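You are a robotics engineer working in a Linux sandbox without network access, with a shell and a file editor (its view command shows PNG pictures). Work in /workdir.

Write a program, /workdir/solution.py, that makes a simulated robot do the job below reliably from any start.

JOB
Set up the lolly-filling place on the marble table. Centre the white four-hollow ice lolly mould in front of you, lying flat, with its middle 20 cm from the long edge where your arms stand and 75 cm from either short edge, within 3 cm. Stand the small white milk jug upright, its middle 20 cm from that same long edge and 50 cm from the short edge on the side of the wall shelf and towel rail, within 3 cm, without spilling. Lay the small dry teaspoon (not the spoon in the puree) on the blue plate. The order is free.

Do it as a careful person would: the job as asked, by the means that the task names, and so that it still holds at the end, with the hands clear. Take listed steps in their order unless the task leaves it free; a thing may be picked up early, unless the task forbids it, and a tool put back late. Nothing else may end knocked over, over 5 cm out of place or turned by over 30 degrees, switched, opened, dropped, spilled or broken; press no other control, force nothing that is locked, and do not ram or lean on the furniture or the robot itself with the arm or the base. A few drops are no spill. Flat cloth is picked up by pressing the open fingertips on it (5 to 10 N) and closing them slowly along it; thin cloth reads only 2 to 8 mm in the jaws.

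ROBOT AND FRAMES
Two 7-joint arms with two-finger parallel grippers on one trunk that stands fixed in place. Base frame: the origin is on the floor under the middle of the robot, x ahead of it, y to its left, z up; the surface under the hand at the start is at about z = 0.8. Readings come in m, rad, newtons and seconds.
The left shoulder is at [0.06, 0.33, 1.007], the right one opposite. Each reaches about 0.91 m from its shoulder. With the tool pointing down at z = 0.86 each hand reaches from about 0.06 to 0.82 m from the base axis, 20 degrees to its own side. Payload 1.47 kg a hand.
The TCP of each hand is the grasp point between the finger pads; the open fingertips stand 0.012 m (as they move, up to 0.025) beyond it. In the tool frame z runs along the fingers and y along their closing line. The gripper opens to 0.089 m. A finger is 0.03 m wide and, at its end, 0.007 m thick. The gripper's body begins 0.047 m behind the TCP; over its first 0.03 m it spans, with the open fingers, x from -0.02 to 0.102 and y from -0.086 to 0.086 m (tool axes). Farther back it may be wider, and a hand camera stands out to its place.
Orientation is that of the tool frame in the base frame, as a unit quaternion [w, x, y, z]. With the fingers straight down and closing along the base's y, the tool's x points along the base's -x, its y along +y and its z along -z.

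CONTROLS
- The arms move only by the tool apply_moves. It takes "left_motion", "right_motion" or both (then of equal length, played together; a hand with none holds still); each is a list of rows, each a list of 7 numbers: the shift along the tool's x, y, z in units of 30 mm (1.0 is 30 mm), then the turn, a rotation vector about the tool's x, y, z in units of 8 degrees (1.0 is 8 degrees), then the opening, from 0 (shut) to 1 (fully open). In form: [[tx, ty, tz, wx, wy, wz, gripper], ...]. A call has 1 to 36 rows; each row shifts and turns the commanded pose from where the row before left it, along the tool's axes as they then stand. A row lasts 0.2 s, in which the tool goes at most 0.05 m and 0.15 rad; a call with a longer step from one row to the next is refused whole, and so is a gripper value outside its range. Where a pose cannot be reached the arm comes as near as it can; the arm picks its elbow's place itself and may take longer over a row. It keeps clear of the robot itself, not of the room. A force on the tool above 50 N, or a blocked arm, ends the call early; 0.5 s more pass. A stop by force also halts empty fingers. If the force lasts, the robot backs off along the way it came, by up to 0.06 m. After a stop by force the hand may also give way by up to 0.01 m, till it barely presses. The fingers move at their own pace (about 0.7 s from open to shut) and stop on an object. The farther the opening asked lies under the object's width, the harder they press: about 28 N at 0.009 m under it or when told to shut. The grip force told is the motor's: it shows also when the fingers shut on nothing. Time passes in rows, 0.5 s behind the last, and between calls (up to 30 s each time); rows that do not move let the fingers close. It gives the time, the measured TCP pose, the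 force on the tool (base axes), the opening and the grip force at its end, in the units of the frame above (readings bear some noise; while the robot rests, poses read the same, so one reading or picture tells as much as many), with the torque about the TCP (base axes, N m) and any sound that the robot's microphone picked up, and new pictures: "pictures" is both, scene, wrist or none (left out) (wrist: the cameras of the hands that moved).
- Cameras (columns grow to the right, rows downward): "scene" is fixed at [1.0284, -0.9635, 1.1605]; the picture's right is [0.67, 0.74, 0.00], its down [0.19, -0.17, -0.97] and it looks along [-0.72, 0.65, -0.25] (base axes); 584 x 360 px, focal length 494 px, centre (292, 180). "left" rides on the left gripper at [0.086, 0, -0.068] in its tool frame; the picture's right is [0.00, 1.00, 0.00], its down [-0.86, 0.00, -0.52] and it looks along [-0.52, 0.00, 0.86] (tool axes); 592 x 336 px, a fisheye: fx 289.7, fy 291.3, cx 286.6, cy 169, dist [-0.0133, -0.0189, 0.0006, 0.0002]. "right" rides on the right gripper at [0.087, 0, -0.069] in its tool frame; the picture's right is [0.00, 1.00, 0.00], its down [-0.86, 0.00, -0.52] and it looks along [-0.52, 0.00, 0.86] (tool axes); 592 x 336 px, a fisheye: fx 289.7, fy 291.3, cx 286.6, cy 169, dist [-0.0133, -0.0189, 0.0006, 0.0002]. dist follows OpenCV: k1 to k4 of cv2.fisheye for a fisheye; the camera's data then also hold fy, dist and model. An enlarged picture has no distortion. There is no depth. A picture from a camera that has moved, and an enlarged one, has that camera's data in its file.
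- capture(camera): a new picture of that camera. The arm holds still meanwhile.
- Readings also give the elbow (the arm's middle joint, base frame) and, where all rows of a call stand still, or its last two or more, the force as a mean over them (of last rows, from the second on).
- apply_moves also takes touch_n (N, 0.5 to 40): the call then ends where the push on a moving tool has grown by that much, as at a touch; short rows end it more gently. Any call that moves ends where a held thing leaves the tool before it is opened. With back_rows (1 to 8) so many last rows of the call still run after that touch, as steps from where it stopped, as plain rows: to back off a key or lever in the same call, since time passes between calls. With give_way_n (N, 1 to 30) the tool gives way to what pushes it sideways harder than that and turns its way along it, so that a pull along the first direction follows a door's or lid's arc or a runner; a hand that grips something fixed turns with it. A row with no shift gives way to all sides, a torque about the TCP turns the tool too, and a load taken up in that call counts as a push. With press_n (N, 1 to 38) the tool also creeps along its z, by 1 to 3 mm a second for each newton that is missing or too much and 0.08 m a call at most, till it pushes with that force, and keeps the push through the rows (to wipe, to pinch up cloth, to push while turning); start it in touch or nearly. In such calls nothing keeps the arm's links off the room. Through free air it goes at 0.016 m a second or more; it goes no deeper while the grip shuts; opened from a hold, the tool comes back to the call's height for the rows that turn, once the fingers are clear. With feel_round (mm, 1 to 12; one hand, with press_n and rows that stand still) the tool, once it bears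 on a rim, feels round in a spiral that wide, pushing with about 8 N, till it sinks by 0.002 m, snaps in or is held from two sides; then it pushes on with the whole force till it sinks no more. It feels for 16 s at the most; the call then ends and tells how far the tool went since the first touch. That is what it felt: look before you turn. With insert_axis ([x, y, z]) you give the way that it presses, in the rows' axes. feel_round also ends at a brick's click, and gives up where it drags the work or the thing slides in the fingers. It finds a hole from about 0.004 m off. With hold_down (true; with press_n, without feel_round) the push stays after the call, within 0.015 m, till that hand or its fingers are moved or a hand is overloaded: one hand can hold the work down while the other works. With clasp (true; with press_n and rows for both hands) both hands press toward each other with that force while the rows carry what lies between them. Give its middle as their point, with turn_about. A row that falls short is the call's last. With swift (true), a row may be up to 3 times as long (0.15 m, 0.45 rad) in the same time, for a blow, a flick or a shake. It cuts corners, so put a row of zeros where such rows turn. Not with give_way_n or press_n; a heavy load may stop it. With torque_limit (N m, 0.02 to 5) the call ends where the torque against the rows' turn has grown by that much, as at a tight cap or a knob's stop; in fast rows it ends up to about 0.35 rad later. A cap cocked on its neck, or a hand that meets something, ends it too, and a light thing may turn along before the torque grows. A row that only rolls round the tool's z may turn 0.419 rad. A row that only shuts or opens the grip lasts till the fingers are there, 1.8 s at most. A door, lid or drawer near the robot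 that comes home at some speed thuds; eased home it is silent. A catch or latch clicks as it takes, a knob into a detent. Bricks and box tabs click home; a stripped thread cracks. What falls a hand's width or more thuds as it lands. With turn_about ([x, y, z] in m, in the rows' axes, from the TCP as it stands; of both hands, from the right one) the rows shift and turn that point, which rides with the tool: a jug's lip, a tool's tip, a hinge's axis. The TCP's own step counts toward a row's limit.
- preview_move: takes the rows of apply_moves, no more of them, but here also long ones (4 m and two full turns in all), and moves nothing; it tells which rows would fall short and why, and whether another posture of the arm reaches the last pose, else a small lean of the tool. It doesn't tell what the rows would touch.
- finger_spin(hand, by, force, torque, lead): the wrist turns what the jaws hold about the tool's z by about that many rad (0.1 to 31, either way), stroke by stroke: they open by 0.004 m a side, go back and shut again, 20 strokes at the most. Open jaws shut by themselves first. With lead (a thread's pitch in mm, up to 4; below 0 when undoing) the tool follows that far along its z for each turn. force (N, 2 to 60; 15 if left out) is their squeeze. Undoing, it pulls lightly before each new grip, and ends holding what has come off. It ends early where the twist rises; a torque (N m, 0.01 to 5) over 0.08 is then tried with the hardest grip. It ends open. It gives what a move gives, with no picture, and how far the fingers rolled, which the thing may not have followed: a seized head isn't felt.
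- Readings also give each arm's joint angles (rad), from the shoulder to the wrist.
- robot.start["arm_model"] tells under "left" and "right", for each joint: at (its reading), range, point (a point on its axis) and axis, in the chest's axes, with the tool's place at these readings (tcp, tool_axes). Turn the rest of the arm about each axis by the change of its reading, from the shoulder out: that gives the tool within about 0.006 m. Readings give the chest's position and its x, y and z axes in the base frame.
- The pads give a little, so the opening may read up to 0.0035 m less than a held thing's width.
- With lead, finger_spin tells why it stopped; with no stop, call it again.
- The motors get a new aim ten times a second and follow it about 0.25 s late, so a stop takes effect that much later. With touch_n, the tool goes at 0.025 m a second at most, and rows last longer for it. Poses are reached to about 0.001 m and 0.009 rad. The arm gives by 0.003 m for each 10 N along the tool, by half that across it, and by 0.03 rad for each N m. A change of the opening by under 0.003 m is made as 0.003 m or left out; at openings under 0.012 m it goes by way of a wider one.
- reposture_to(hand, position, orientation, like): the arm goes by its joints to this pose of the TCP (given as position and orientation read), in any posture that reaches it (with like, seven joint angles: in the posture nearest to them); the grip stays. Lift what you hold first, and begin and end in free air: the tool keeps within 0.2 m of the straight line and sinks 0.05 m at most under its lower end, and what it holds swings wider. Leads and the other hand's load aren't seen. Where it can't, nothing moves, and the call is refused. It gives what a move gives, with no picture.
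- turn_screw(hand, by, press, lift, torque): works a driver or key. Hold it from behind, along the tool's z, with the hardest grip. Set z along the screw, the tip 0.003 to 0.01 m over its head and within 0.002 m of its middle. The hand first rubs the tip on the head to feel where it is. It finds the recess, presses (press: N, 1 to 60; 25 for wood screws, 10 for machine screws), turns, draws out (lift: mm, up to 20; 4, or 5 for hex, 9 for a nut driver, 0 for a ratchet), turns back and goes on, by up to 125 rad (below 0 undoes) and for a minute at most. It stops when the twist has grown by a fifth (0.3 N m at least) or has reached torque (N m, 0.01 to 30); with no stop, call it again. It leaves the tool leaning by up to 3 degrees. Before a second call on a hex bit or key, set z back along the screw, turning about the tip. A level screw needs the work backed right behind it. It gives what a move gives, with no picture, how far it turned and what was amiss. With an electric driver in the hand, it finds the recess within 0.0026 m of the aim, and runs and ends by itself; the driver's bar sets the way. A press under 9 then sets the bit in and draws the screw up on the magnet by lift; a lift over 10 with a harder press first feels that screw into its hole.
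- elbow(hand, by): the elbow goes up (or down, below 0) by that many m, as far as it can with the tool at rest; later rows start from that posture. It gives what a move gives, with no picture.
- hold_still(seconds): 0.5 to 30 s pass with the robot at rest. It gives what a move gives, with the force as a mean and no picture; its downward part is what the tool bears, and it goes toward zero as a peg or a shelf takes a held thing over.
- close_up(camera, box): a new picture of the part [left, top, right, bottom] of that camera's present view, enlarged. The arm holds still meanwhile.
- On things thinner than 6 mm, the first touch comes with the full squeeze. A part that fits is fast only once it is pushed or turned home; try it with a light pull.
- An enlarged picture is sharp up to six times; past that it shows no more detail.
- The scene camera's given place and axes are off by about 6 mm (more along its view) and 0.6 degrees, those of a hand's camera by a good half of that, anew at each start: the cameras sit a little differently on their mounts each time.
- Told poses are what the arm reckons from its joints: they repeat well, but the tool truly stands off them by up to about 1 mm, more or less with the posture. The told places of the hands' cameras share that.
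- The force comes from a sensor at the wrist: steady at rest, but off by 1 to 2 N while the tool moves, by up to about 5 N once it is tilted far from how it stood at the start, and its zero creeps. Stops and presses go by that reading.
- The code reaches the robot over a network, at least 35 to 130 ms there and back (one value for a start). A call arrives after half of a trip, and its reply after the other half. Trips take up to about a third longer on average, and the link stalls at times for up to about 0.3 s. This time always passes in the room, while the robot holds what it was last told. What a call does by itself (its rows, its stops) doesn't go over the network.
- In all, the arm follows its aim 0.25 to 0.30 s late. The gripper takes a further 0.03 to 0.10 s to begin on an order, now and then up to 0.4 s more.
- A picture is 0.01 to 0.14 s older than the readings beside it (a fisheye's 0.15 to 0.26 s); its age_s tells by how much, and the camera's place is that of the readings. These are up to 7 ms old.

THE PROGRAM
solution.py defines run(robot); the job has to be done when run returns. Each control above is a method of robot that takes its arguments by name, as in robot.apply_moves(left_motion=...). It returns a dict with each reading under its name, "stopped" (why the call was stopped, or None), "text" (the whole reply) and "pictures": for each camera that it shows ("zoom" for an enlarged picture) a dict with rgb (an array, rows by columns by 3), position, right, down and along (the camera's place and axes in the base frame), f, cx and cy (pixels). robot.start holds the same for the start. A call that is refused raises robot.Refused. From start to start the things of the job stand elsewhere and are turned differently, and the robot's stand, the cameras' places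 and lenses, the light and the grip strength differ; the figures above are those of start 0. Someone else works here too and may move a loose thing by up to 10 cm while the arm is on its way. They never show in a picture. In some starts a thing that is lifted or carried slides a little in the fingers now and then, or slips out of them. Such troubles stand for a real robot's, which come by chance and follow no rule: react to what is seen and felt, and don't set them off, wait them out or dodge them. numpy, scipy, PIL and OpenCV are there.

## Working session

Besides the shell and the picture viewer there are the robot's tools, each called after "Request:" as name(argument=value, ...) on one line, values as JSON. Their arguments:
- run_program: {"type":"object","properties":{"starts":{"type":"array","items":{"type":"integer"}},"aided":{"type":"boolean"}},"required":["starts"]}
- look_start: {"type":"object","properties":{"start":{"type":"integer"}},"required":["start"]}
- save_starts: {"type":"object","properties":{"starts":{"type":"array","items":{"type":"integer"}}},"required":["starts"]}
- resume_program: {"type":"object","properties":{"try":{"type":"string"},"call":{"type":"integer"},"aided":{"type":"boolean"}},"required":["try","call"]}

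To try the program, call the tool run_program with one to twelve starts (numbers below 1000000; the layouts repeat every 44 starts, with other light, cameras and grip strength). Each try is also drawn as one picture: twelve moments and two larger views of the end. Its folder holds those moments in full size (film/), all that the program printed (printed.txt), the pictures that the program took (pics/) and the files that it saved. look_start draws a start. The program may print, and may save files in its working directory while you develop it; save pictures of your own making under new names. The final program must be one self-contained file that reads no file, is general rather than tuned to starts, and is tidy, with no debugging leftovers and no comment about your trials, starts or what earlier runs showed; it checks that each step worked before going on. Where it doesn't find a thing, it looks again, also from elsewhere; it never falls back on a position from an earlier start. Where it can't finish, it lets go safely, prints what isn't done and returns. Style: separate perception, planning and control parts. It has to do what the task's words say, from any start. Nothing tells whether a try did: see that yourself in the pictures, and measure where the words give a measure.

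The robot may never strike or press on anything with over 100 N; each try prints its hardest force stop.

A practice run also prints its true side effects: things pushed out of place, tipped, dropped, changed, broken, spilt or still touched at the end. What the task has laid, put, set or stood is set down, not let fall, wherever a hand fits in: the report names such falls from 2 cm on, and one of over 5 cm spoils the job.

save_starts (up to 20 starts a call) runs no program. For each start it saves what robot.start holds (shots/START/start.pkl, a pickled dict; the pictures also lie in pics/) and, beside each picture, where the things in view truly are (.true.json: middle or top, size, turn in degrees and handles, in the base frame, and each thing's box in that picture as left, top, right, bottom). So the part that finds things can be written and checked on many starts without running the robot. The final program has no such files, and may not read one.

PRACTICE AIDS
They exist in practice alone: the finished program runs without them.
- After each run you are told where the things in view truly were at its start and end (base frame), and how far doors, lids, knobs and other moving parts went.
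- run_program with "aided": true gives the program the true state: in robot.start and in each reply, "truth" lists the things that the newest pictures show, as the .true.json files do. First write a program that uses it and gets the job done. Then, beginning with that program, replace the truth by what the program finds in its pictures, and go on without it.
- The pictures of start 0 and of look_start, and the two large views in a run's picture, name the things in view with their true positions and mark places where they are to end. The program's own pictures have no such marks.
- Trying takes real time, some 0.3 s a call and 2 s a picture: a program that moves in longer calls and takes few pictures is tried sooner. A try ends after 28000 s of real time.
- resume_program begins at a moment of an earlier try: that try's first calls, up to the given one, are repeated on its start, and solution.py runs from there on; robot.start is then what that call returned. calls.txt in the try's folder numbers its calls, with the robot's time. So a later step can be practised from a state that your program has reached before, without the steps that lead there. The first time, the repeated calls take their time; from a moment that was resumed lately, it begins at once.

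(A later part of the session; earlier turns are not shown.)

```bash
cd /workdir; cat > summ2.py <<'E'
import json,pickle,sys,glob,os
import numpy as np
for s in sorted(int(os.path.basename(p)) for p in glob.glob('shots/*')):
    T={}
    for c in ('scene','left','right'):
        for t in json.load(open(f'shots/{s}/pics/000_{c}.true.json'))['things']:
            T[t['name']]=t
    d=pickle.load(open(f'shots/{s}/start.pkl','rb'))
    tb=np.array(T['marble table']['top'])
    o=f"{s} tab {tb[:2]} {T['marble table']['yaw']} "
    for n in ('milk jug','teaspoon','ice lolly mould','side plate'):
        if n in T: o+=f"{n[:4]} {np.round(np.array(T[n]['centre'])-tb,3)[:2]} {T[n]['yaw']} "
    p=d['pictures']
    print(o, p['scene']['rgb'].shape, p['scene']['f'], p['left']['f'],p['left']['rgb'].shape,p['right']['f'])
E
python3 summ2.py
python3 - <<'E'
import pickle,cv2,numpy as np
for name,ss in (('a',range(0,6)),('b',range(6,12))):
    rows=[]
    for s in ss:
        d=pickle.load(open(f'/workdir/shots/{s}/start.pkl','rb'))['pictures']
        rows.append(np.hstack([cv2.resize(d[c]['rgb'],(592,336)) for c in ('scene','left','right')]))
    cv2.imwrite(f'/workdir/m_{name}.png',np.vstack(rows)[...,::-1])
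E
```

```text
0 tab [ 0.6  -0.05] -90.0 milk [-0.3   -0.418] -90.0 teas [ 0.05 -0.25] -90.0 ice  [ 0.004 -0.072] -137.0 side [-0.22  0.28] -90.0  (360, 584, 3) 494.5 289.7 (336, 592, 3) 289.7
1 tab [0.7 0. ] -90.0 milk [-0.3   -0.418] -90.0 teas [ 0.05 -0.25] -90.0 ice  [ 0.004 -0.072] -137.0 side [-0.22  0.28] -90.0  (360, 584, 3) 482.9 289.7 (336, 592, 3) 289.7
2 tab [0.7 0.1] -90.0 milk [-0.3   -0.418] -90.0 teas [ 0.05 -0.25] -90.0 ice  [ 0.004 -0.072] -137.0 side [-0.22  0.28] -90.0  (360, 584, 3) 494.2 289.7 (336, 592, 3) 289.7
3 tab [0.6  0.05] -90.0 milk [-0.3   -0.418] -90.0 teas [ 0.05 -0.25] -90.0 ice  [ 0.004 -0.072] -137.0 side [-0.22  0.28] -90.0  (360, 584, 3) 494.5 289.7 (336, 592, 3) 289.7
4 tab [0.6 0. ] -90.0 milk [-0.3   -0.418] -90.0 teas [ 0.05 -0.25] -90.0 ice  [ 0.004 -0.072] -137.0 side [-0.22  0.28] -90.0  (360, 584, 3) 494.5 289.7 (336, 592, 3) 289.7
5 tab [0.6  0.15] -90.0 milk [-0.3   -0.418] -90.0 teas [ 0.05 -0.25] -90.0 ice  [ 0.004 -0.072] -137.0 side [-0.22  0.28] -90.0  (360, 584, 3) 410.8 289.7 (336, 592, 3) 289.7
6 tab [0.65 0.05] -90.0 milk [-0.3   -0.418] -90.0 teas [ 0.05 -0.25] -90.0 ice  [ 0.004 -0.072] -137.0 side [-0.22  0.28] -90.0  (360, 584, 3) 494.5 289.7 (336, 592, 3) 289.7
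7 tab [0.6  0.15] -90.0 milk [-0.3   -0.418] -90.0 teas [ 0.05 -0.25] -90.0 ice  [ 0.004 -0.072] -137.0 side [-0.22  0.28] -90.0  (360, 584, 3) 494.5 289.7 (336, 592, 3) 289.7
8 tab [0.65 0.  ] -90.0 milk [-0.3   -0.418] -90.0 teas [ 0.05 -0.25] -90.0 ice  [ 0.004 -0.072] -137.0 side [-0.22  0.28] -90.0  (360, 584, 3) 494.5 289.7 (336, 592, 3) 289.7
9 tab [0.6  0.05] -90.0 milk [-0.3   -0.418] -90.0 teas [ 0.05 -0.25] -90.0 ice  [ 0.004 -0.072] -137.0 side [-0.22  0.28] -90.0  (360, 584, 3) 494.5 289.7 (336, 592, 3) 289.7
10 tab [ 0.7  -0.05] -90.0 milk [-0.3   -0.418] -90.0 teas [ 0.05 -0.25] -90.0 ice  [ 0.004 -0.072] -137.0 side [-0.22  0.28] -90.0  (360, 584, 3) 494.5 289.7 (336, 592, 3) 289.7
11 tab [0.65 0.1 ] -90.0 milk [-0.3   -0.418] -90.0 teas [ 0.05 -0.25] -90.0 ice  [ 0.004 -0.072] -137.0 side [-0.22  0.28] -90.0  (360, 584, 3) 494.5 289.7 (336, 592, 3) 289.7
12 tab [0.6 0. ] -90.0 milk [-0.3   -0.418] -90.0 teas [ 0.05 -0.25] -90.0 ice  [ 0.004 -0.072] -137.0 side [-0.22  0.28] -90.0  (360, 584, 3) 464.3 289.7 (336, 592, 3) 289.7
13 tab [ 0.6  -0.05] -90.0 milk [-0.3   -0.418] -90.0 teas [ 0.05 -0.25] -90.0 ice  [ 0.004 -0.072] -137.0 side [-0.22  0.28] -90.0  (360, 584, 3) 494.5 289.7 (336, 592, 3) 289.7
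14 tab [0.6 0. ] -90.0 milk [-0.3   -0.418] -90.0 teas [ 0.05 -0.25] -90.0 ice  [ 0.004 -0.072] -137.0 side [-0.22  0.28] -90.0  (360, 584, 3) 494.5 289.7 (336, 592, 3) 289.7
15 tab [0.6 0.1] -90.0 milk [-0.3   -0.418] -90.0 teas [ 0.05 -0.25] -90.0 ice  [ 0.004 -0.072] -137.0 side [-0.22  0.28] -90.0  (360, 584, 3) 473.5 289.7 (336, 592, 3) 289.7
16 tab [0.65 0.05] -90.0 milk [-0.3   -0.418] -90.0 teas [ 0.05 -0.25] -90.0 ice  [ 0.004 -0.072] -137.0 side [-0.22  0.28] -90.0  (360, 584, 3) 494.5 289.7 (336, 592, 3) 289.7
17 tab [0.6 0. ] -90.0 milk [-0.3   -0.418] -90.0 teas [ 0.05 -0.25] -90.0 ice  [ 0.004 -0.072] -137.0 side [-0.22  0.28] -90.0  (360, 584, 3) 494.5 289.7 (336, 592, 3) 289.7
18 tab [0.6 0.1] -90.0 milk [-0.3   -0.418] -90.0 teas [ 0.05 -0.25] -90.0 ice  [ 0.004 -0.072] -137.0 side [-0.22  0.28] -90.0  (360, 584, 3) 479.8 289.7 (336, 592, 3) 289.7
19 tab [0.6 0.1] -90.0 milk [-0.3   -0.418] -90.0 teas [ 0.05 -0.25] -90.0 ice  [ 0.004 -0.072] -137.0 side [-0.22  0.28] -90.0  (360, 584, 3) 471.2 289.7 (336, 592, 3) 289.7
20 tab [0.6 0.1] -90.0 milk [-0.3   -0.418] -90.0 teas [ 0.05 -0.25] -90.0 ice  [ 0.004 -0.072] -137.0 side [-0.22  0.28] -90.0  (360, 584, 3) 494.5 289.7 (336, 592, 3) 289.7
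21 tab [0.7 0.1] -90.0 milk [-0.3   -0.418] -90.0 teas [ 0.05 -0.25] -90.0 ice  [ 0.004 -0.072] -137.0 side [-0.22  0.28] -90.0  (360, 584, 3) 476.1 289.7 (336, 592, 3) 289.7
22 tab [ 0.65 -0.05] -90.0 milk [-0.3   -0.418] -90.0 teas [ 0.05 -0.25] -90.0 ice  [ 0.004 -0.072] -137.0 side [-0.22  0.28] -90.0  (360, 584, 3) 494.5 289.7 (336, 592, 3) 289.7
23 tab [0.65 0.15] -90.0 milk [-0.3   -0.418] -90.0 teas [ 0.05 -0.25] -90.0 ice  [ 0.004 -0.072] -137.0 side [-0.22  0.28] -90.0  (360, 584, 3) 494.5 289.7 (336, 592, 3) 289.7
24 tab [0.6  0.15] -90.0 milk [-0.3   -0.418] -90.0 teas [ 0.05 -0.25] -90.0 ice  [ 0.004 -0.072] -137.0 side [-0.22  0.28] -90.0  (360, 584, 3) 473.4 289.7 (336, 592, 3) 289.7
25 tab [ 0.65 -0.05] -90.0 milk [-0.3   -0.418] -90.0 teas [ 0.05 -0.25] -90.0 ice  [ 0.004 -0.072] -137.0 side [-0.22  0.28] -90.0  (360, 584, 3) 494.5 289.7 (336, 592, 3) 289.7
26 tab [0.6 0.1] -90.0 milk [-0.3   -0.418] -90.0 teas [ 0.05 -0.25] -90.0 ice  [ 0.004 -0.072] -137.0 side [-0.22  0.28] -90.0  (360, 584, 3) 494.5 289.7 (336, 592, 3) 289.7
27 tab [0.6  0.05] -90.0 milk [-0.3   -0.418] -90.0 teas [ 0.05 -0.25] -90.0 ice  [ 0.004 -0.072] -137.0 side [-0.22  0.28] -90.0  (360, 584, 3) 494.5 289.7 (336, 592, 3) 289.7
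28 tab [ 0.6  -0.05] -90.0 milk [-0.3   -0.418] -90.0 teas [ 0.05 -0.25] -90.0 ice  [ 0.004 -0.072] -137.0 side [-0.22  0.28] -90.0  (360, 584, 3) 494.5 289.7 (336, 592, 3) 289.7
29 tab [0.65 0.  ] -90.0 milk [-0.3   -0.418] -90.0 teas [ 0.05 -0.25] -90.0 ice  [ 0.004 -0.072] -137.0 side [-0.22  0.28] -90.0  (360, 584, 3) 494.5 289.7 (336, 592, 3) 289.7
30 tab [0.7 0.1] -90.0 milk [-0.3   -0.418] -90.0 teas [ 0.05 -0.25] -90.0 ice  [ 0.004 -0.072] -137.0 side [-0.22  0.28] -90.0  (360, 584, 3) 483.0 289.7 (336, 592, 3) 289.7
31 tab [0.7 0.1] -90.0 milk [-0.3   -0.418] -90.0 teas [ 0.05 -0.25] -90.0 ice  [ 0.004 -0.072] -137.0 side [-0.22  0.28] -90.0  (360, 584, 3) 494.5 289.7 (336, 592, 3) 289.7
```

View /workdir/m_a.png

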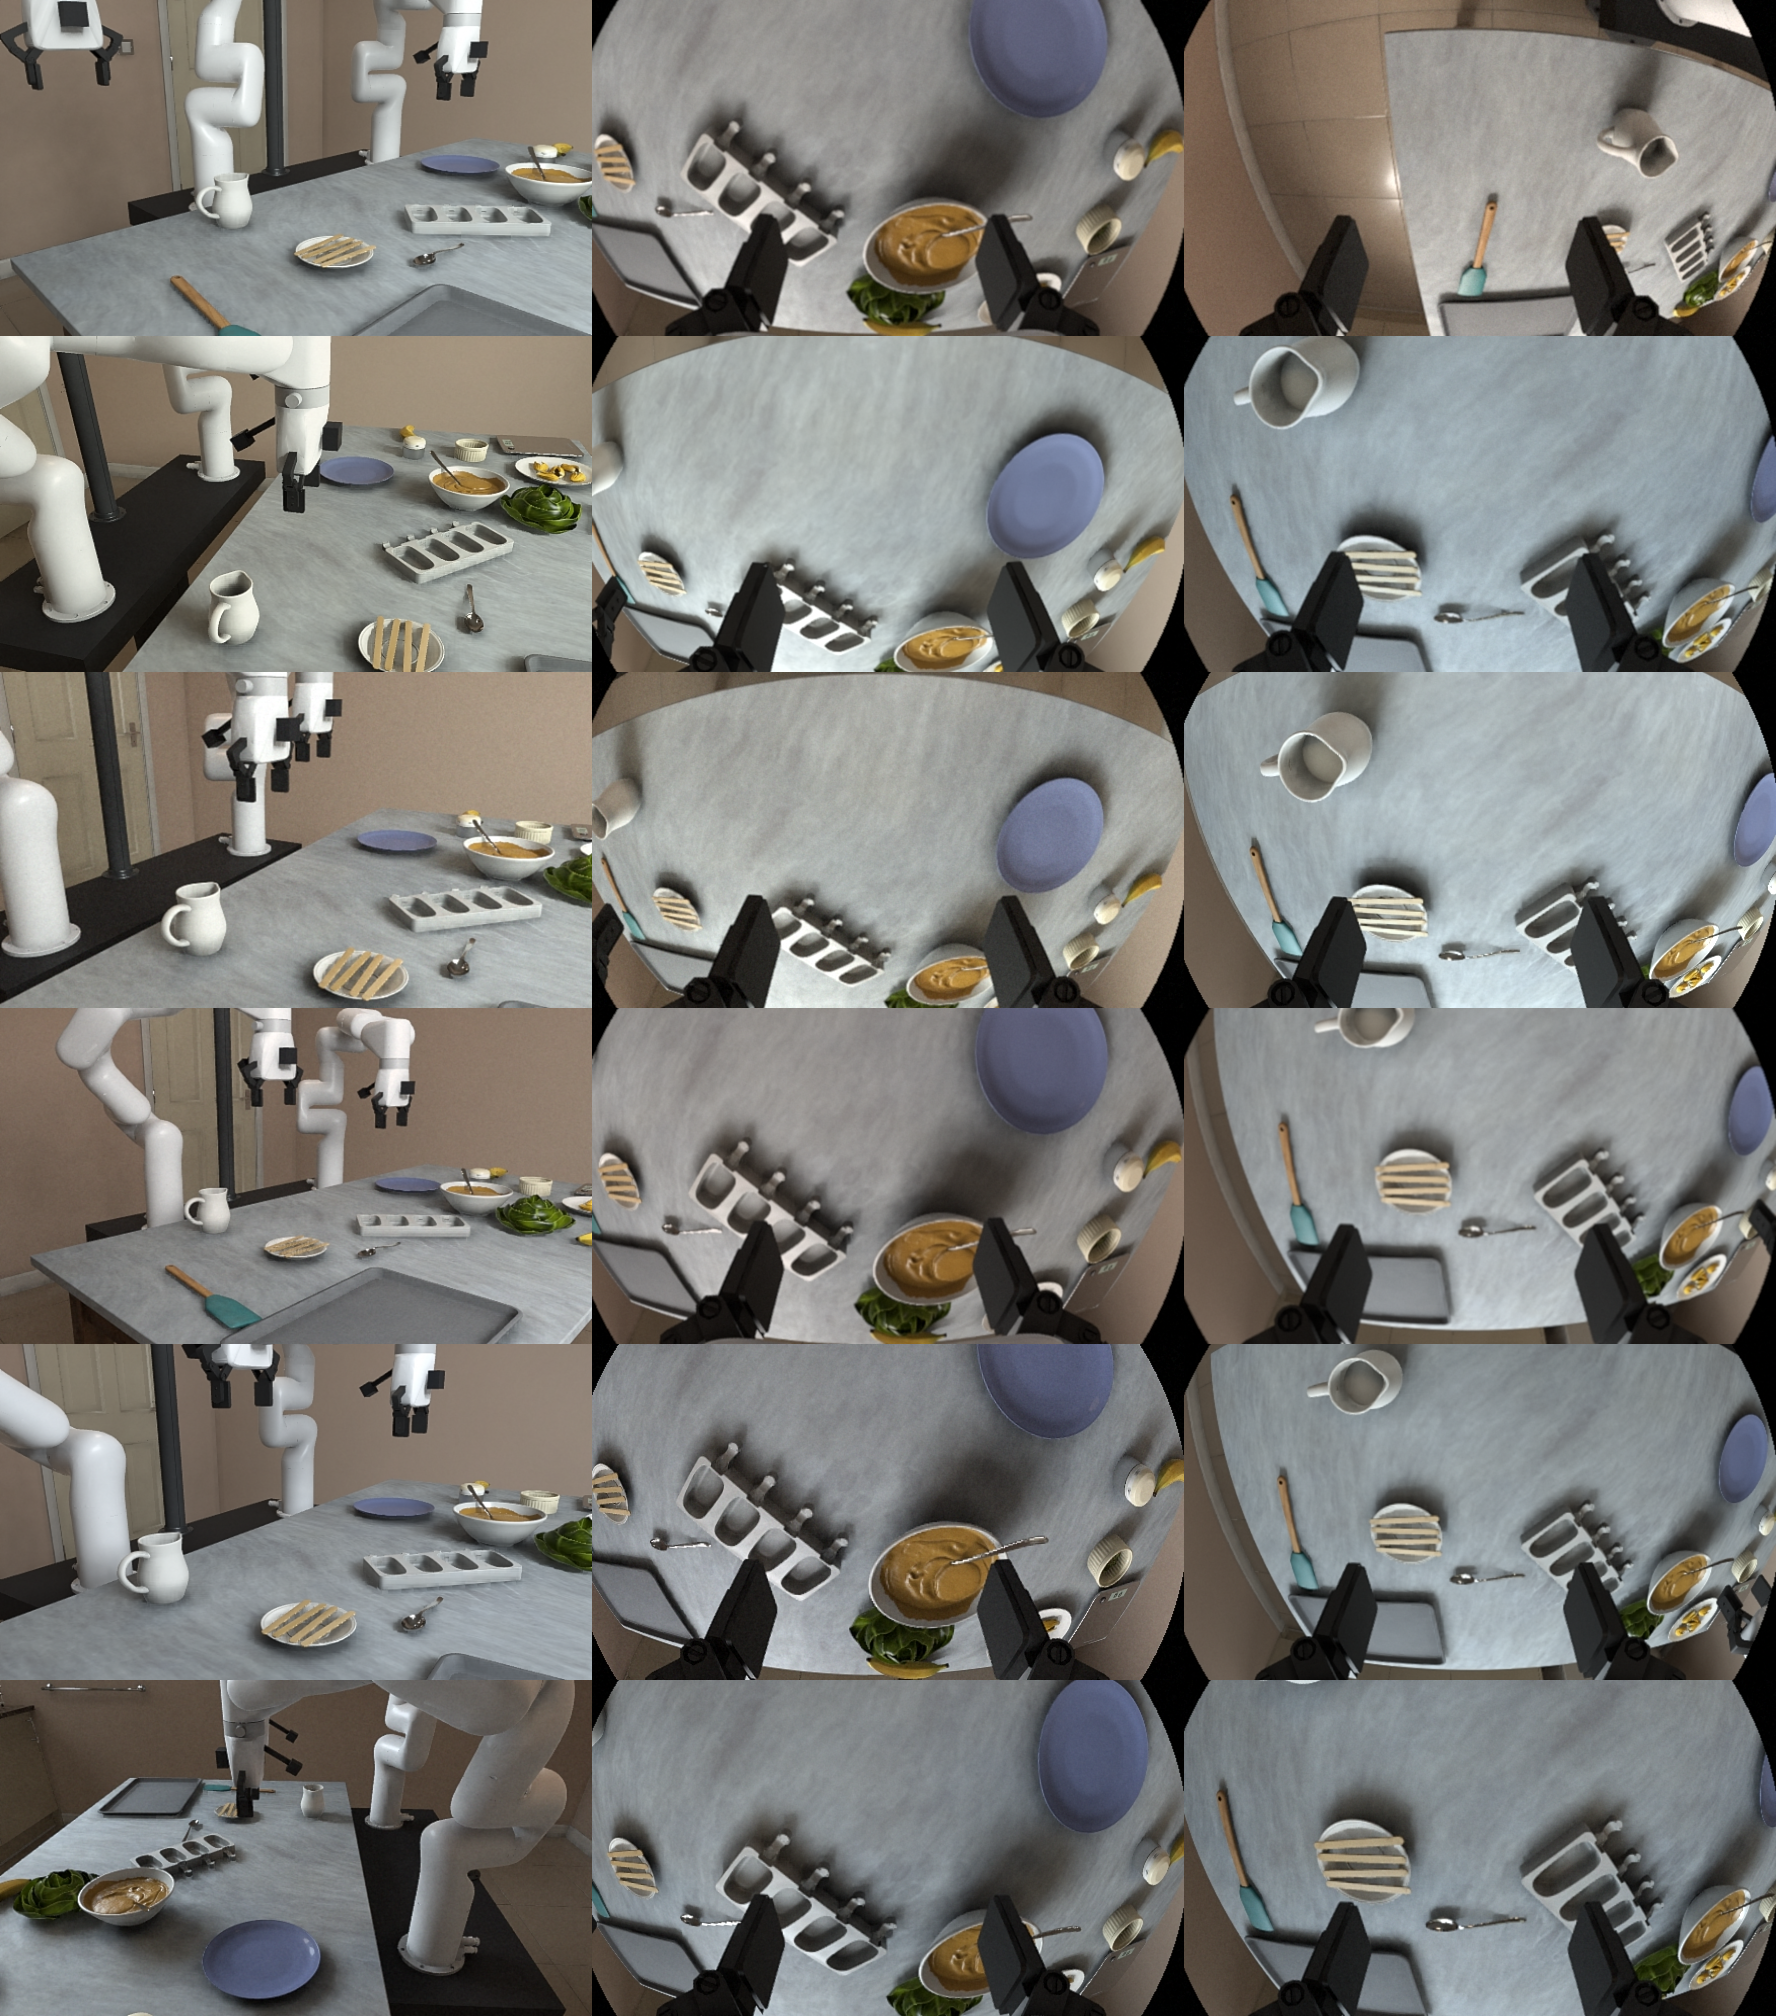

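```bash
mkdir -p /workdir/dev; cd /workdir; cat > dev/base.py <<'E'
import pickle
import numpy as np, cv2
from scipy.spatial.transform import Rotation as Rot

def Rq(q): return Rot.from_quat([q[1],q[2],q[3],q[0]]).as_matrix()
def rot(axis,a): return Rot.from_rotvec(np.array(axis,float)*a).as_matrix()
DOWN=np.diag([-1.,1,-1])
def tool(yaw=0,pitch=0):
    return rot([0,0,1],np.radians(yaw))@rot([0,1,0],-np.radians(pitch))@DOWN
class X:
    def __init__(s,robot):
        s.r=robot; s.last=robot.start; s.g={'left':1.,'right':1.}; s.log=[]
    def pose(s,h): return np.array(s.last[h+'_position']),Rq(s.last[h+'_orientation'])
    def rows(s,h,p,R,g,step=0.04,turn=0.13):
        p0,R0=s.pose(h); p=np.array(p,float); w=Rot.from_matrix(R0.T@R).as_rotvec()
        n=int(max(1,np.ceil(np.linalg.norm(p-p0)/step),np.ceil(np.linalg.norm(w)/turn)))
        out=[];Rc=R0
        for i in range(n):
            out.append([*(Rc.T@(p-p0)/n/0.03),*(w/n/np.radians(8)),g]); Rc=Rc@Rot.from_rotvec(w/n).as_matrix()
        return [[float(v) for v in r] for r in out]
    def go(s,h,p,R=None,g=None,step=0.04,**k):
        if R is None: R=s.pose(h)[1]
        if g is not None: s.g[h]=g
        rows=s.rows(h,p,R,s.g[h],step)
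        for i in range(0,len(rows),36):
            s.last=s.r.apply_moves(**{h+'_motion':rows[i:i+36]},**k)
            if s.last['stopped']: break
        q,Q=s.pose(h)
        print(h,'to',np.round(p,3),'err',np.round(q-p,4),round(Rot.from_matrix(Q.T@R).magnitude(),3),s.last['stopped'],s.last[h+'_ft_force'],s.last[h+'_moment'],s.last[h+'_opening'],s.last[h+'_grasp_force'],s.last[h+'_joint angles'],s.last['clock'])
    def grip(s,h,g):
        s.g[h]=g; s.last=s.r.apply_moves(**{h+'_motion':[[0,0,0,0,0,0,g]]*3})
        print('grip',g,s.last[h+'_opening'],s.last[h+'_grasp_force'],s.last[h+'_ft_force'],s.last[h+'_moment'],s.last['stopped'])
    def pic(s,h,tag='',box=None):
        r=s.r.capture(camera=h) if box is None else s.r.close_up(camera=h,box=box)
        p=list(r['pictures'].values())[0]; p=dict(p); p['tag']=tag; p['truth']=r.get('truth'); p['hand']=h
        if h!='scene': p['tcp']=s.pose(h)
        s.log.append(p); pickle.dump(s.log,open('log.pkl','wb'))
        return r
    def cam(s,h,c,R):
        s.go(h,np.array(c)-R@np.array([0.086,0,-0.068]),R)
E
cat > dev/e1.py <<'E'
def run(robot):
    x=X(robot)
    T={t['name']:t for t in robot.start['truth']} if isinstance(robot.start['truth'],list) else robot.start['truth']
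    print(T.keys())
    m=np.array(T['ice lolly mould']['centre']); j=np.array(T['milk jug']['centre']); sp=np.array(T['teaspoon']['centre'])
    x.go('left',[0.35,0.35,1.2],tool(0,0))
    x.cam('left',[0.45,0.35,1.35],tool(0,-25)); r=x.pic('left','survey'); print(r['text']); print(r.keys())
    x.cam('right',[0.45,-0.35,1.35],tool(0,-25)); x.pic('right','survey')
    r=x.pic('right','surveyzoom',[148,84,444,252]); print(r['text']); print({k:(v if k!='rgb' else v.shape) for k,v in r['pictures']['zoom'].items()})
    x.cam('right',[m[0],m[1],1.1],tool(30,-31)); x.pic('right','mould'); x.pic('right','mouldz',[136,49,436,289])
    x.cam('right',[m[0]-0.15,m[1]-0.1,1.0],tool(30,10)); x.pic('right','mould2'); x.pic('right','mould2z',[136,49,436,289])
    x.cam('right',[sp[0],sp[1],1.05],tool(0,-31)); x.pic('right','spoon'); x.pic('right','spoonz',[186,109,386,229])
    x.cam('right',[sp[0]-0.2,sp[1],0.98],tool(0,15)); x.pic('right','spoon2'); x.pic('right','spoon2z',[186,109,386,229])
    x.cam('right',[j[0],j[1],1.15],tool(0,-31)); x.pic('right','jug'); x.pic('right','jugz',[186,109,386,229])
    x.pic('scene','s')
    for n in ('milk jug','ice lolly mould','teaspoon'):
        b=[t for t in x.log[-1]['truth'] if t['name']==n][0]['box'] if 0 else None
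    x.pic('scene','jugs',[170,170,280,255]); x.pic('scene','moulds',[390,190,560,290])
E
cat dev/base.py dev/e1.py > solution.py
```

```text
(no output)
```

Request:
run_program(starts=[0], aided=true)

```text
start 0: the program ran to its end; ended at 23 s after 24 calls; force stops 0; side effects: none; picture: runs/003_start0/film.png
truly, at the start (base frame, m): milk jug middle [0.3, -0.468, 0.85], turned -90.0 degrees; marble table top [0.6, -0.05, 0.8], turned -90.0 degrees; teaspoon middle [0.65, -0.3, 0.807], turned -90.0 degrees; dessert plate top [0.38, 0.23, 0.806], turned -90.0 degrees; ice lolly mould middle [0.604, -0.122, 0.813], turned -137.0 degrees; spoon middle [0.619, 0.146, 0.857], turned -50.0 degrees; bowl middle [0.652, 0.107, 0.837], turned -90.0 degrees; side plate middle [0.38, 0.23, 0.81], turned -90.0 degrees; lettuce middle [0.808, 0.07, 0.844], turned -90.0 degrees; dial middle [0.52, 0.42, 0.848], turned to 0.0 degrees (shut 0.0, open 355.0); kitchen timer middle [0.52, 0.42, 0.817], turned -102.0 degrees
truly, at the end (base frame, m): milk jug middle [0.3, -0.468, 0.85], turned -90.0 degrees; marble table top [0.6, -0.05, 0.8], turned -90.0 degrees; teaspoon middle [0.65, -0.3, 0.807], turned -90.0 degrees; dessert plate top [0.38, 0.23, 0.806], turned -90.0 degrees; ice lolly mould middle [0.604, -0.122, 0.813], turned -137.0 degrees; lolly stick middle [0.514, -0.435, 0.821], turned -87.0 degrees; lolly stick middle [0.534, -0.435, 0.821], turned -92.0 degrees; lolly stick middle [0.555, -0.435, 0.821], turned -88.0 degrees; saucer middle [0.545, -0.435, 0.81], turned -90.0 degrees; lolly stick middle [0.576, -0.435, 0.821], turned -94.0 degrees; dial middle [0.52, 0.42, 0.848], turned to 0.0 degrees (shut 0.0, open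 355.0); silicone spatula middle [0.57, -0.67, 0.806], turned -8.0 degrees; kitchen timer middle [0.52, 0.42, 0.817], turned -102.0 degrees
truly, parts that move: dial turns from 0 (shut) to 355 (open) degrees: 0 at the start, 0 to 0 on the way, 0 at the end
dict_keys(['milk jug', 'marble table', 'teaspoon', 'dessert plate', 'ice lolly mould', 'spoon', 'bowl', 'side plate', 'lettuce', 'dial', 'kitchen timer'])
left to [0.35 0.35 1.2 ] err [-0.0004 -0.0003  0.0003] 0.003 None [0.5, -0.1, 0.3] [0.0, 0.07, 0.0] 0.0888 0.2 [0.391, -0.548, -0.272, 1.836, -0.143, 1.834, -3.023] 2.6
left to [0.499 0.35  1.252] err [-0.0313 -0.0001 -0.011 ] 0.091 None [-0.5, -0.3, -0.1] [0.04, -0.05, 0.0] 0.0888 0.1 [2.759, -0.593, -2.033, 0.466, -0.602, 2.59, -2.906] 5.3
taken
dict_keys(['stopped', 'text', 'taken', 'truth', 'pictures'])
right to [ 0.499 -0.35   1.252] err [-0.0327 -0.0406 -0.0177] 0.056 None [0.4, 0.1, -0.6] [-0.01, 0.09, 0.0] 0.0888 0.0 [-0.206, 0.593, 0.387, 0.333, -0.311, 2.609, 3.06] 9.2
1.74 times; it has an f, cx and cy of its own
{'position': array([ 0.4126, -0.3902,  1.3305]), 'right': array([-0.0033,  1.    , -0.0024]), 'down': array([0.9866, 0.0037, 0.1633]), 'along': array([ 0.1633, -0.0018, -0.9866]), 'f': 505.5, 'cx': 272.7, 'cy': 297.9, 'age_s': 0.246, 'rgb': (592, 592, 3)}
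right to [ 0.638 -0.103  0.997] err [-0.088  -0.1457  0.1181] 0.276 None [0.4, 0.0, -0.7] [-0.01, 0.09, 0.0] 0.0888 0.0 [0.18, 0.859, 0.075, 0.29, -0.117, 2.45, 3.053] 11.5
right to [ 0.538 -0.174  0.948] err [0.0013 0.0005 0.0009] 0.005 None [0.5, 0.0, 0.0] [0.0, 0.06, 0.01] 0.0888 0.1 [0.307, 0.017, -0.003, 2.124, 0.051, 0.833, 2.896] 14.8
right to [ 0.689 -0.3    0.947] err [-0.0346  0.029   0.0001] 0.202 None [0.1, 0.1, -0.3] [-0.01, 0.03, -0.01] 0.0888 0.0 [0.124, 1.112, -0.19, 0.351, 0.182, 2.063, 3.081] 17.4
right to [ 0.551 -0.3    0.937] err [-0.0009 -0.0001  0.0001] 0.006 None [0.1, 0.6, -0.2] [-0.06, 0.02, -0.01] 0.0888 0.1 [1.948, 0.18, -1.906, 2.278, 0.255, 0.677, 3.018] 20.0
right to [ 0.339 -0.468  1.047] err [ 0.0007  0.0003 -0.0003] 0.006 None [0.2, -0.2, -0.7] [0.02, 0.09, -0.02] 0.0888 0.1 [1.833, 0.237, -2.255, 1.962, -0.054, 1.815, 2.663] 22.6
```

```bash
cd /workdir; ls runs/003_start0 runs/003_start0/pics | head -70; cat > dev/mont.py <<'E'
import pickle,cv2,numpy as np,sys
def mont(imgs,out,cols=3,W=592,H=None):
    cells=[]
    for im in imgs:
        s=W/im.shape[1]
        if H: s=min(s,H/im.shape[0])
        cells.append(cv2.resize(im,None,fx=s,fy=s,interpolation=cv2.INTER_AREA if s<1 else cv2.INTER_LINEAR))
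    rows=[]
    for i in range(0,len(cells),cols):
        r=cells[i:i+cols]; h=max(c.shape[0] for c in r)
        row=np.zeros((h,W*cols,3),np.uint8)
        for k,c in enumerate(r):
            if c.ndim==2: c=np.dstack([c]*3)
            row[:c.shape[0],k*W:k*W+c.shape[1]]=c
        rows.append(row)
    cv2.imwrite(out,np.vstack(rows)[...,::-1])
if __name__=='__main__':
    L=pickle.load(open(sys.argv[1]+'/log.pkl','rb'))
    idx=[int(a) for a in sys.argv[2:]] or range(len(L))
    print([(i,L[i]['tag'],L[i]['rgb'].shape) for i in idx])
    mont([L[i]['rgb'] for i in idx],'/workdir/v.png')
E
python3 dev/mont.py runs/003_start0 0 1 2 4 6 8 10 12 14 15
```

```text
runs/003_start0:
calls.txt
film
film.png
log.pkl
pics
printed.txt
solution.py

runs/003_start0/pics:
000_left.json
000_left.png
000_right.json
000_right.png
000_scene.json
000_scene.png
004_left.json
004_left.png
006_right.json
006_right.png
007_zoom.json
007_zoom.png
010_right.json
010_right.png
011_zoom.json
011_zoom.png
013_right.json
013_right.png
014_zoom.json
014_zoom.png
017_right.json
017_right.png
018_zoom.json
018_zoom.png
020_right.json
020_right.png
021_zoom.json
021_zoom.png
024_right.json
024_right.png
025_zoom.json
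025_zoom.png
026_scene.json
026_scene.png
027_zoom.json
027_zoom.png
028_zoom.json
028_zoom.png
[(0, 'survey', (336, 592, 3)), (1, 'survey', (336, 592, 3)), (2, 'surveyzoom', (592, 592, 3)), (4, 'mouldz', (592, 592, 3)), (6, 'mould2z', (592, 592, 3)), (8, 'spoonz', (592, 592, 3)), (10, 'spoon2z', (592, 592, 3)), (12, 'jugz', (592, 592, 3)), (14, 'jugs', (360, 584, 3)), (15, 'moulds', (360, 584, 3))]
```

View /workdir/v.png

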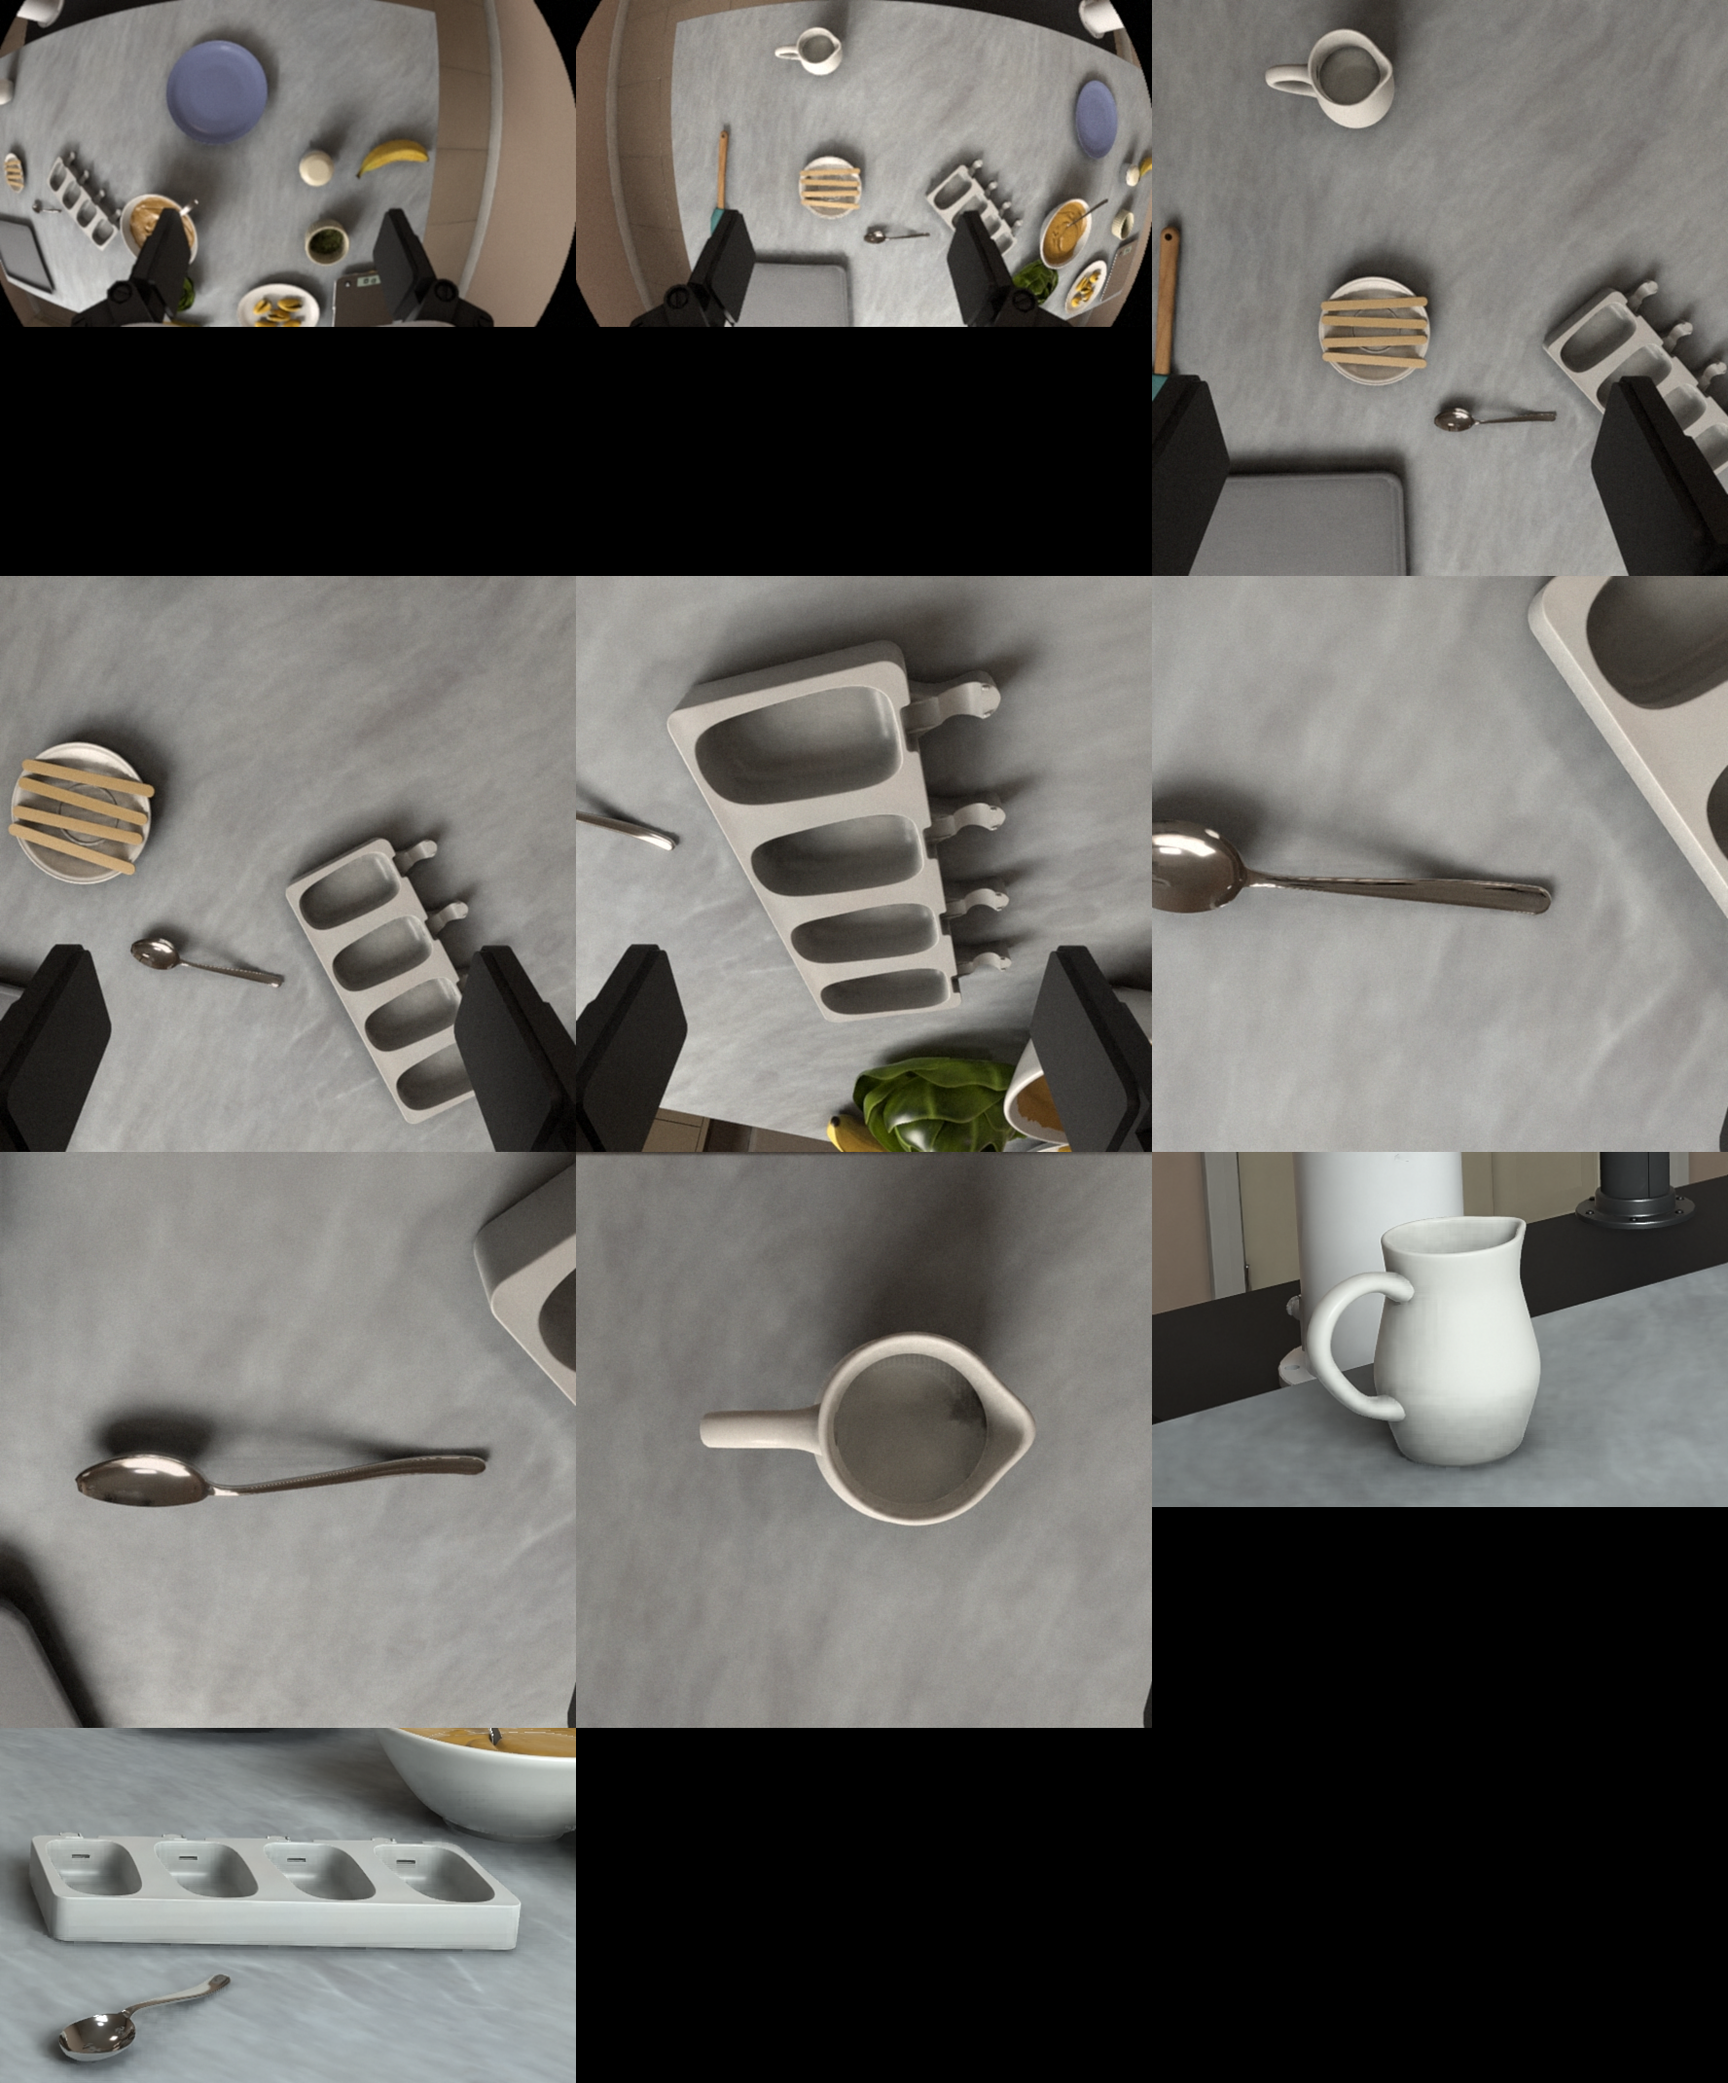

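```bash
cd /workdir; cat > dev/cam.py <<'E'
import numpy as np, cv2, pickle
def project(p,P):
    P=np.asarray(P,float)-p['position']
    x,y,z=P@p['right'],P@p['down'],P@p['along']
    if p.get('model')=='fisheye':
        r=np.hypot(x,y)+1e-12; th=np.arctan2(r,z); k=p['dist']; t2=th*th
        d=th*(1+t2*(k[0]+t2*(k[1]+t2*(k[2]+t2*k[3]))))/r
        return np.stack([p['f']*x*d+p['cx'],p['fy']*y*d+p['cy']],-1)
    return np.stack([p['f']*x/z+p['cx'],p['f']*y/z+p['cy']],-1)
def plane(p,o,u,v,nu,nv,res):
    U,V=np.meshgrid((np.arange(nu)-nu/2)*res,(np.arange(nv)-nv/2)*res)
    P=np.array(o)+U[...,None]*np.array(u)+V[...,None]*np.array(v)
    uv=project(p,P).astype(np.float32)
    return cv2.remap(p['rgb'],uv[...,0],uv[...,1],cv2.INTER_CUBIC)
def grid(im,res,step=0.01):
    im=im.copy(); h,w=im.shape[:2]; o=im.copy()
    for k in range(-40,41):
        c=(255,0,0) if k==0 else (255,255,0) if k%5==0 else (0,255,255)
        x=int(round(w/2+k*step/res)); y=int(round(h/2+k*step/res))
        cv2.line(o,(x,0),(x,h),c,1); cv2.line(o,(0,y),(w,y),c,1)
    return cv2.addWeighted(im,0.7,o,0.3,0)
E
cat > dev/t1.py <<'E'
import sys; sys.path.insert(0,'dev')
from cam import *; from mont import mont
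L=pickle.load(open('runs/003_start0/log.pkl','rb'))
a=np.radians(-137); u=[np.cos(a),np.sin(a),0]; v=[np.sin(a),-np.cos(a),0]
ims=[grid(plane(L[i],[0.604,-0.122,0.826],u,v,870,560,0.0003),0.0003) for i in (6,4)]
ims.append(grid(plane(L[12],[0.3,-0.45,0.9],[0,1,0],[1,0,0],870,560,0.0002),0.0002))
ims.append(grid(plane(L[14],[0.3,-0.45,0.85],[0,1,0],[0,0,-1],870,660,0.0002),0.0002))
ims.append(grid(plane(L[8],[0.65,-0.3,0.808],[0,1,0],[1,0,0],870,300,0.0002),0.0002))
ims.append(grid(plane(L[10],[0.65,-0.3,0.807],[0,1,0],[0,0,-1],870,300,0.0002),0.0002))
mont(ims,'v.png',2,870)
E
python3 dev/t1.py
```

```text
(no output)
```

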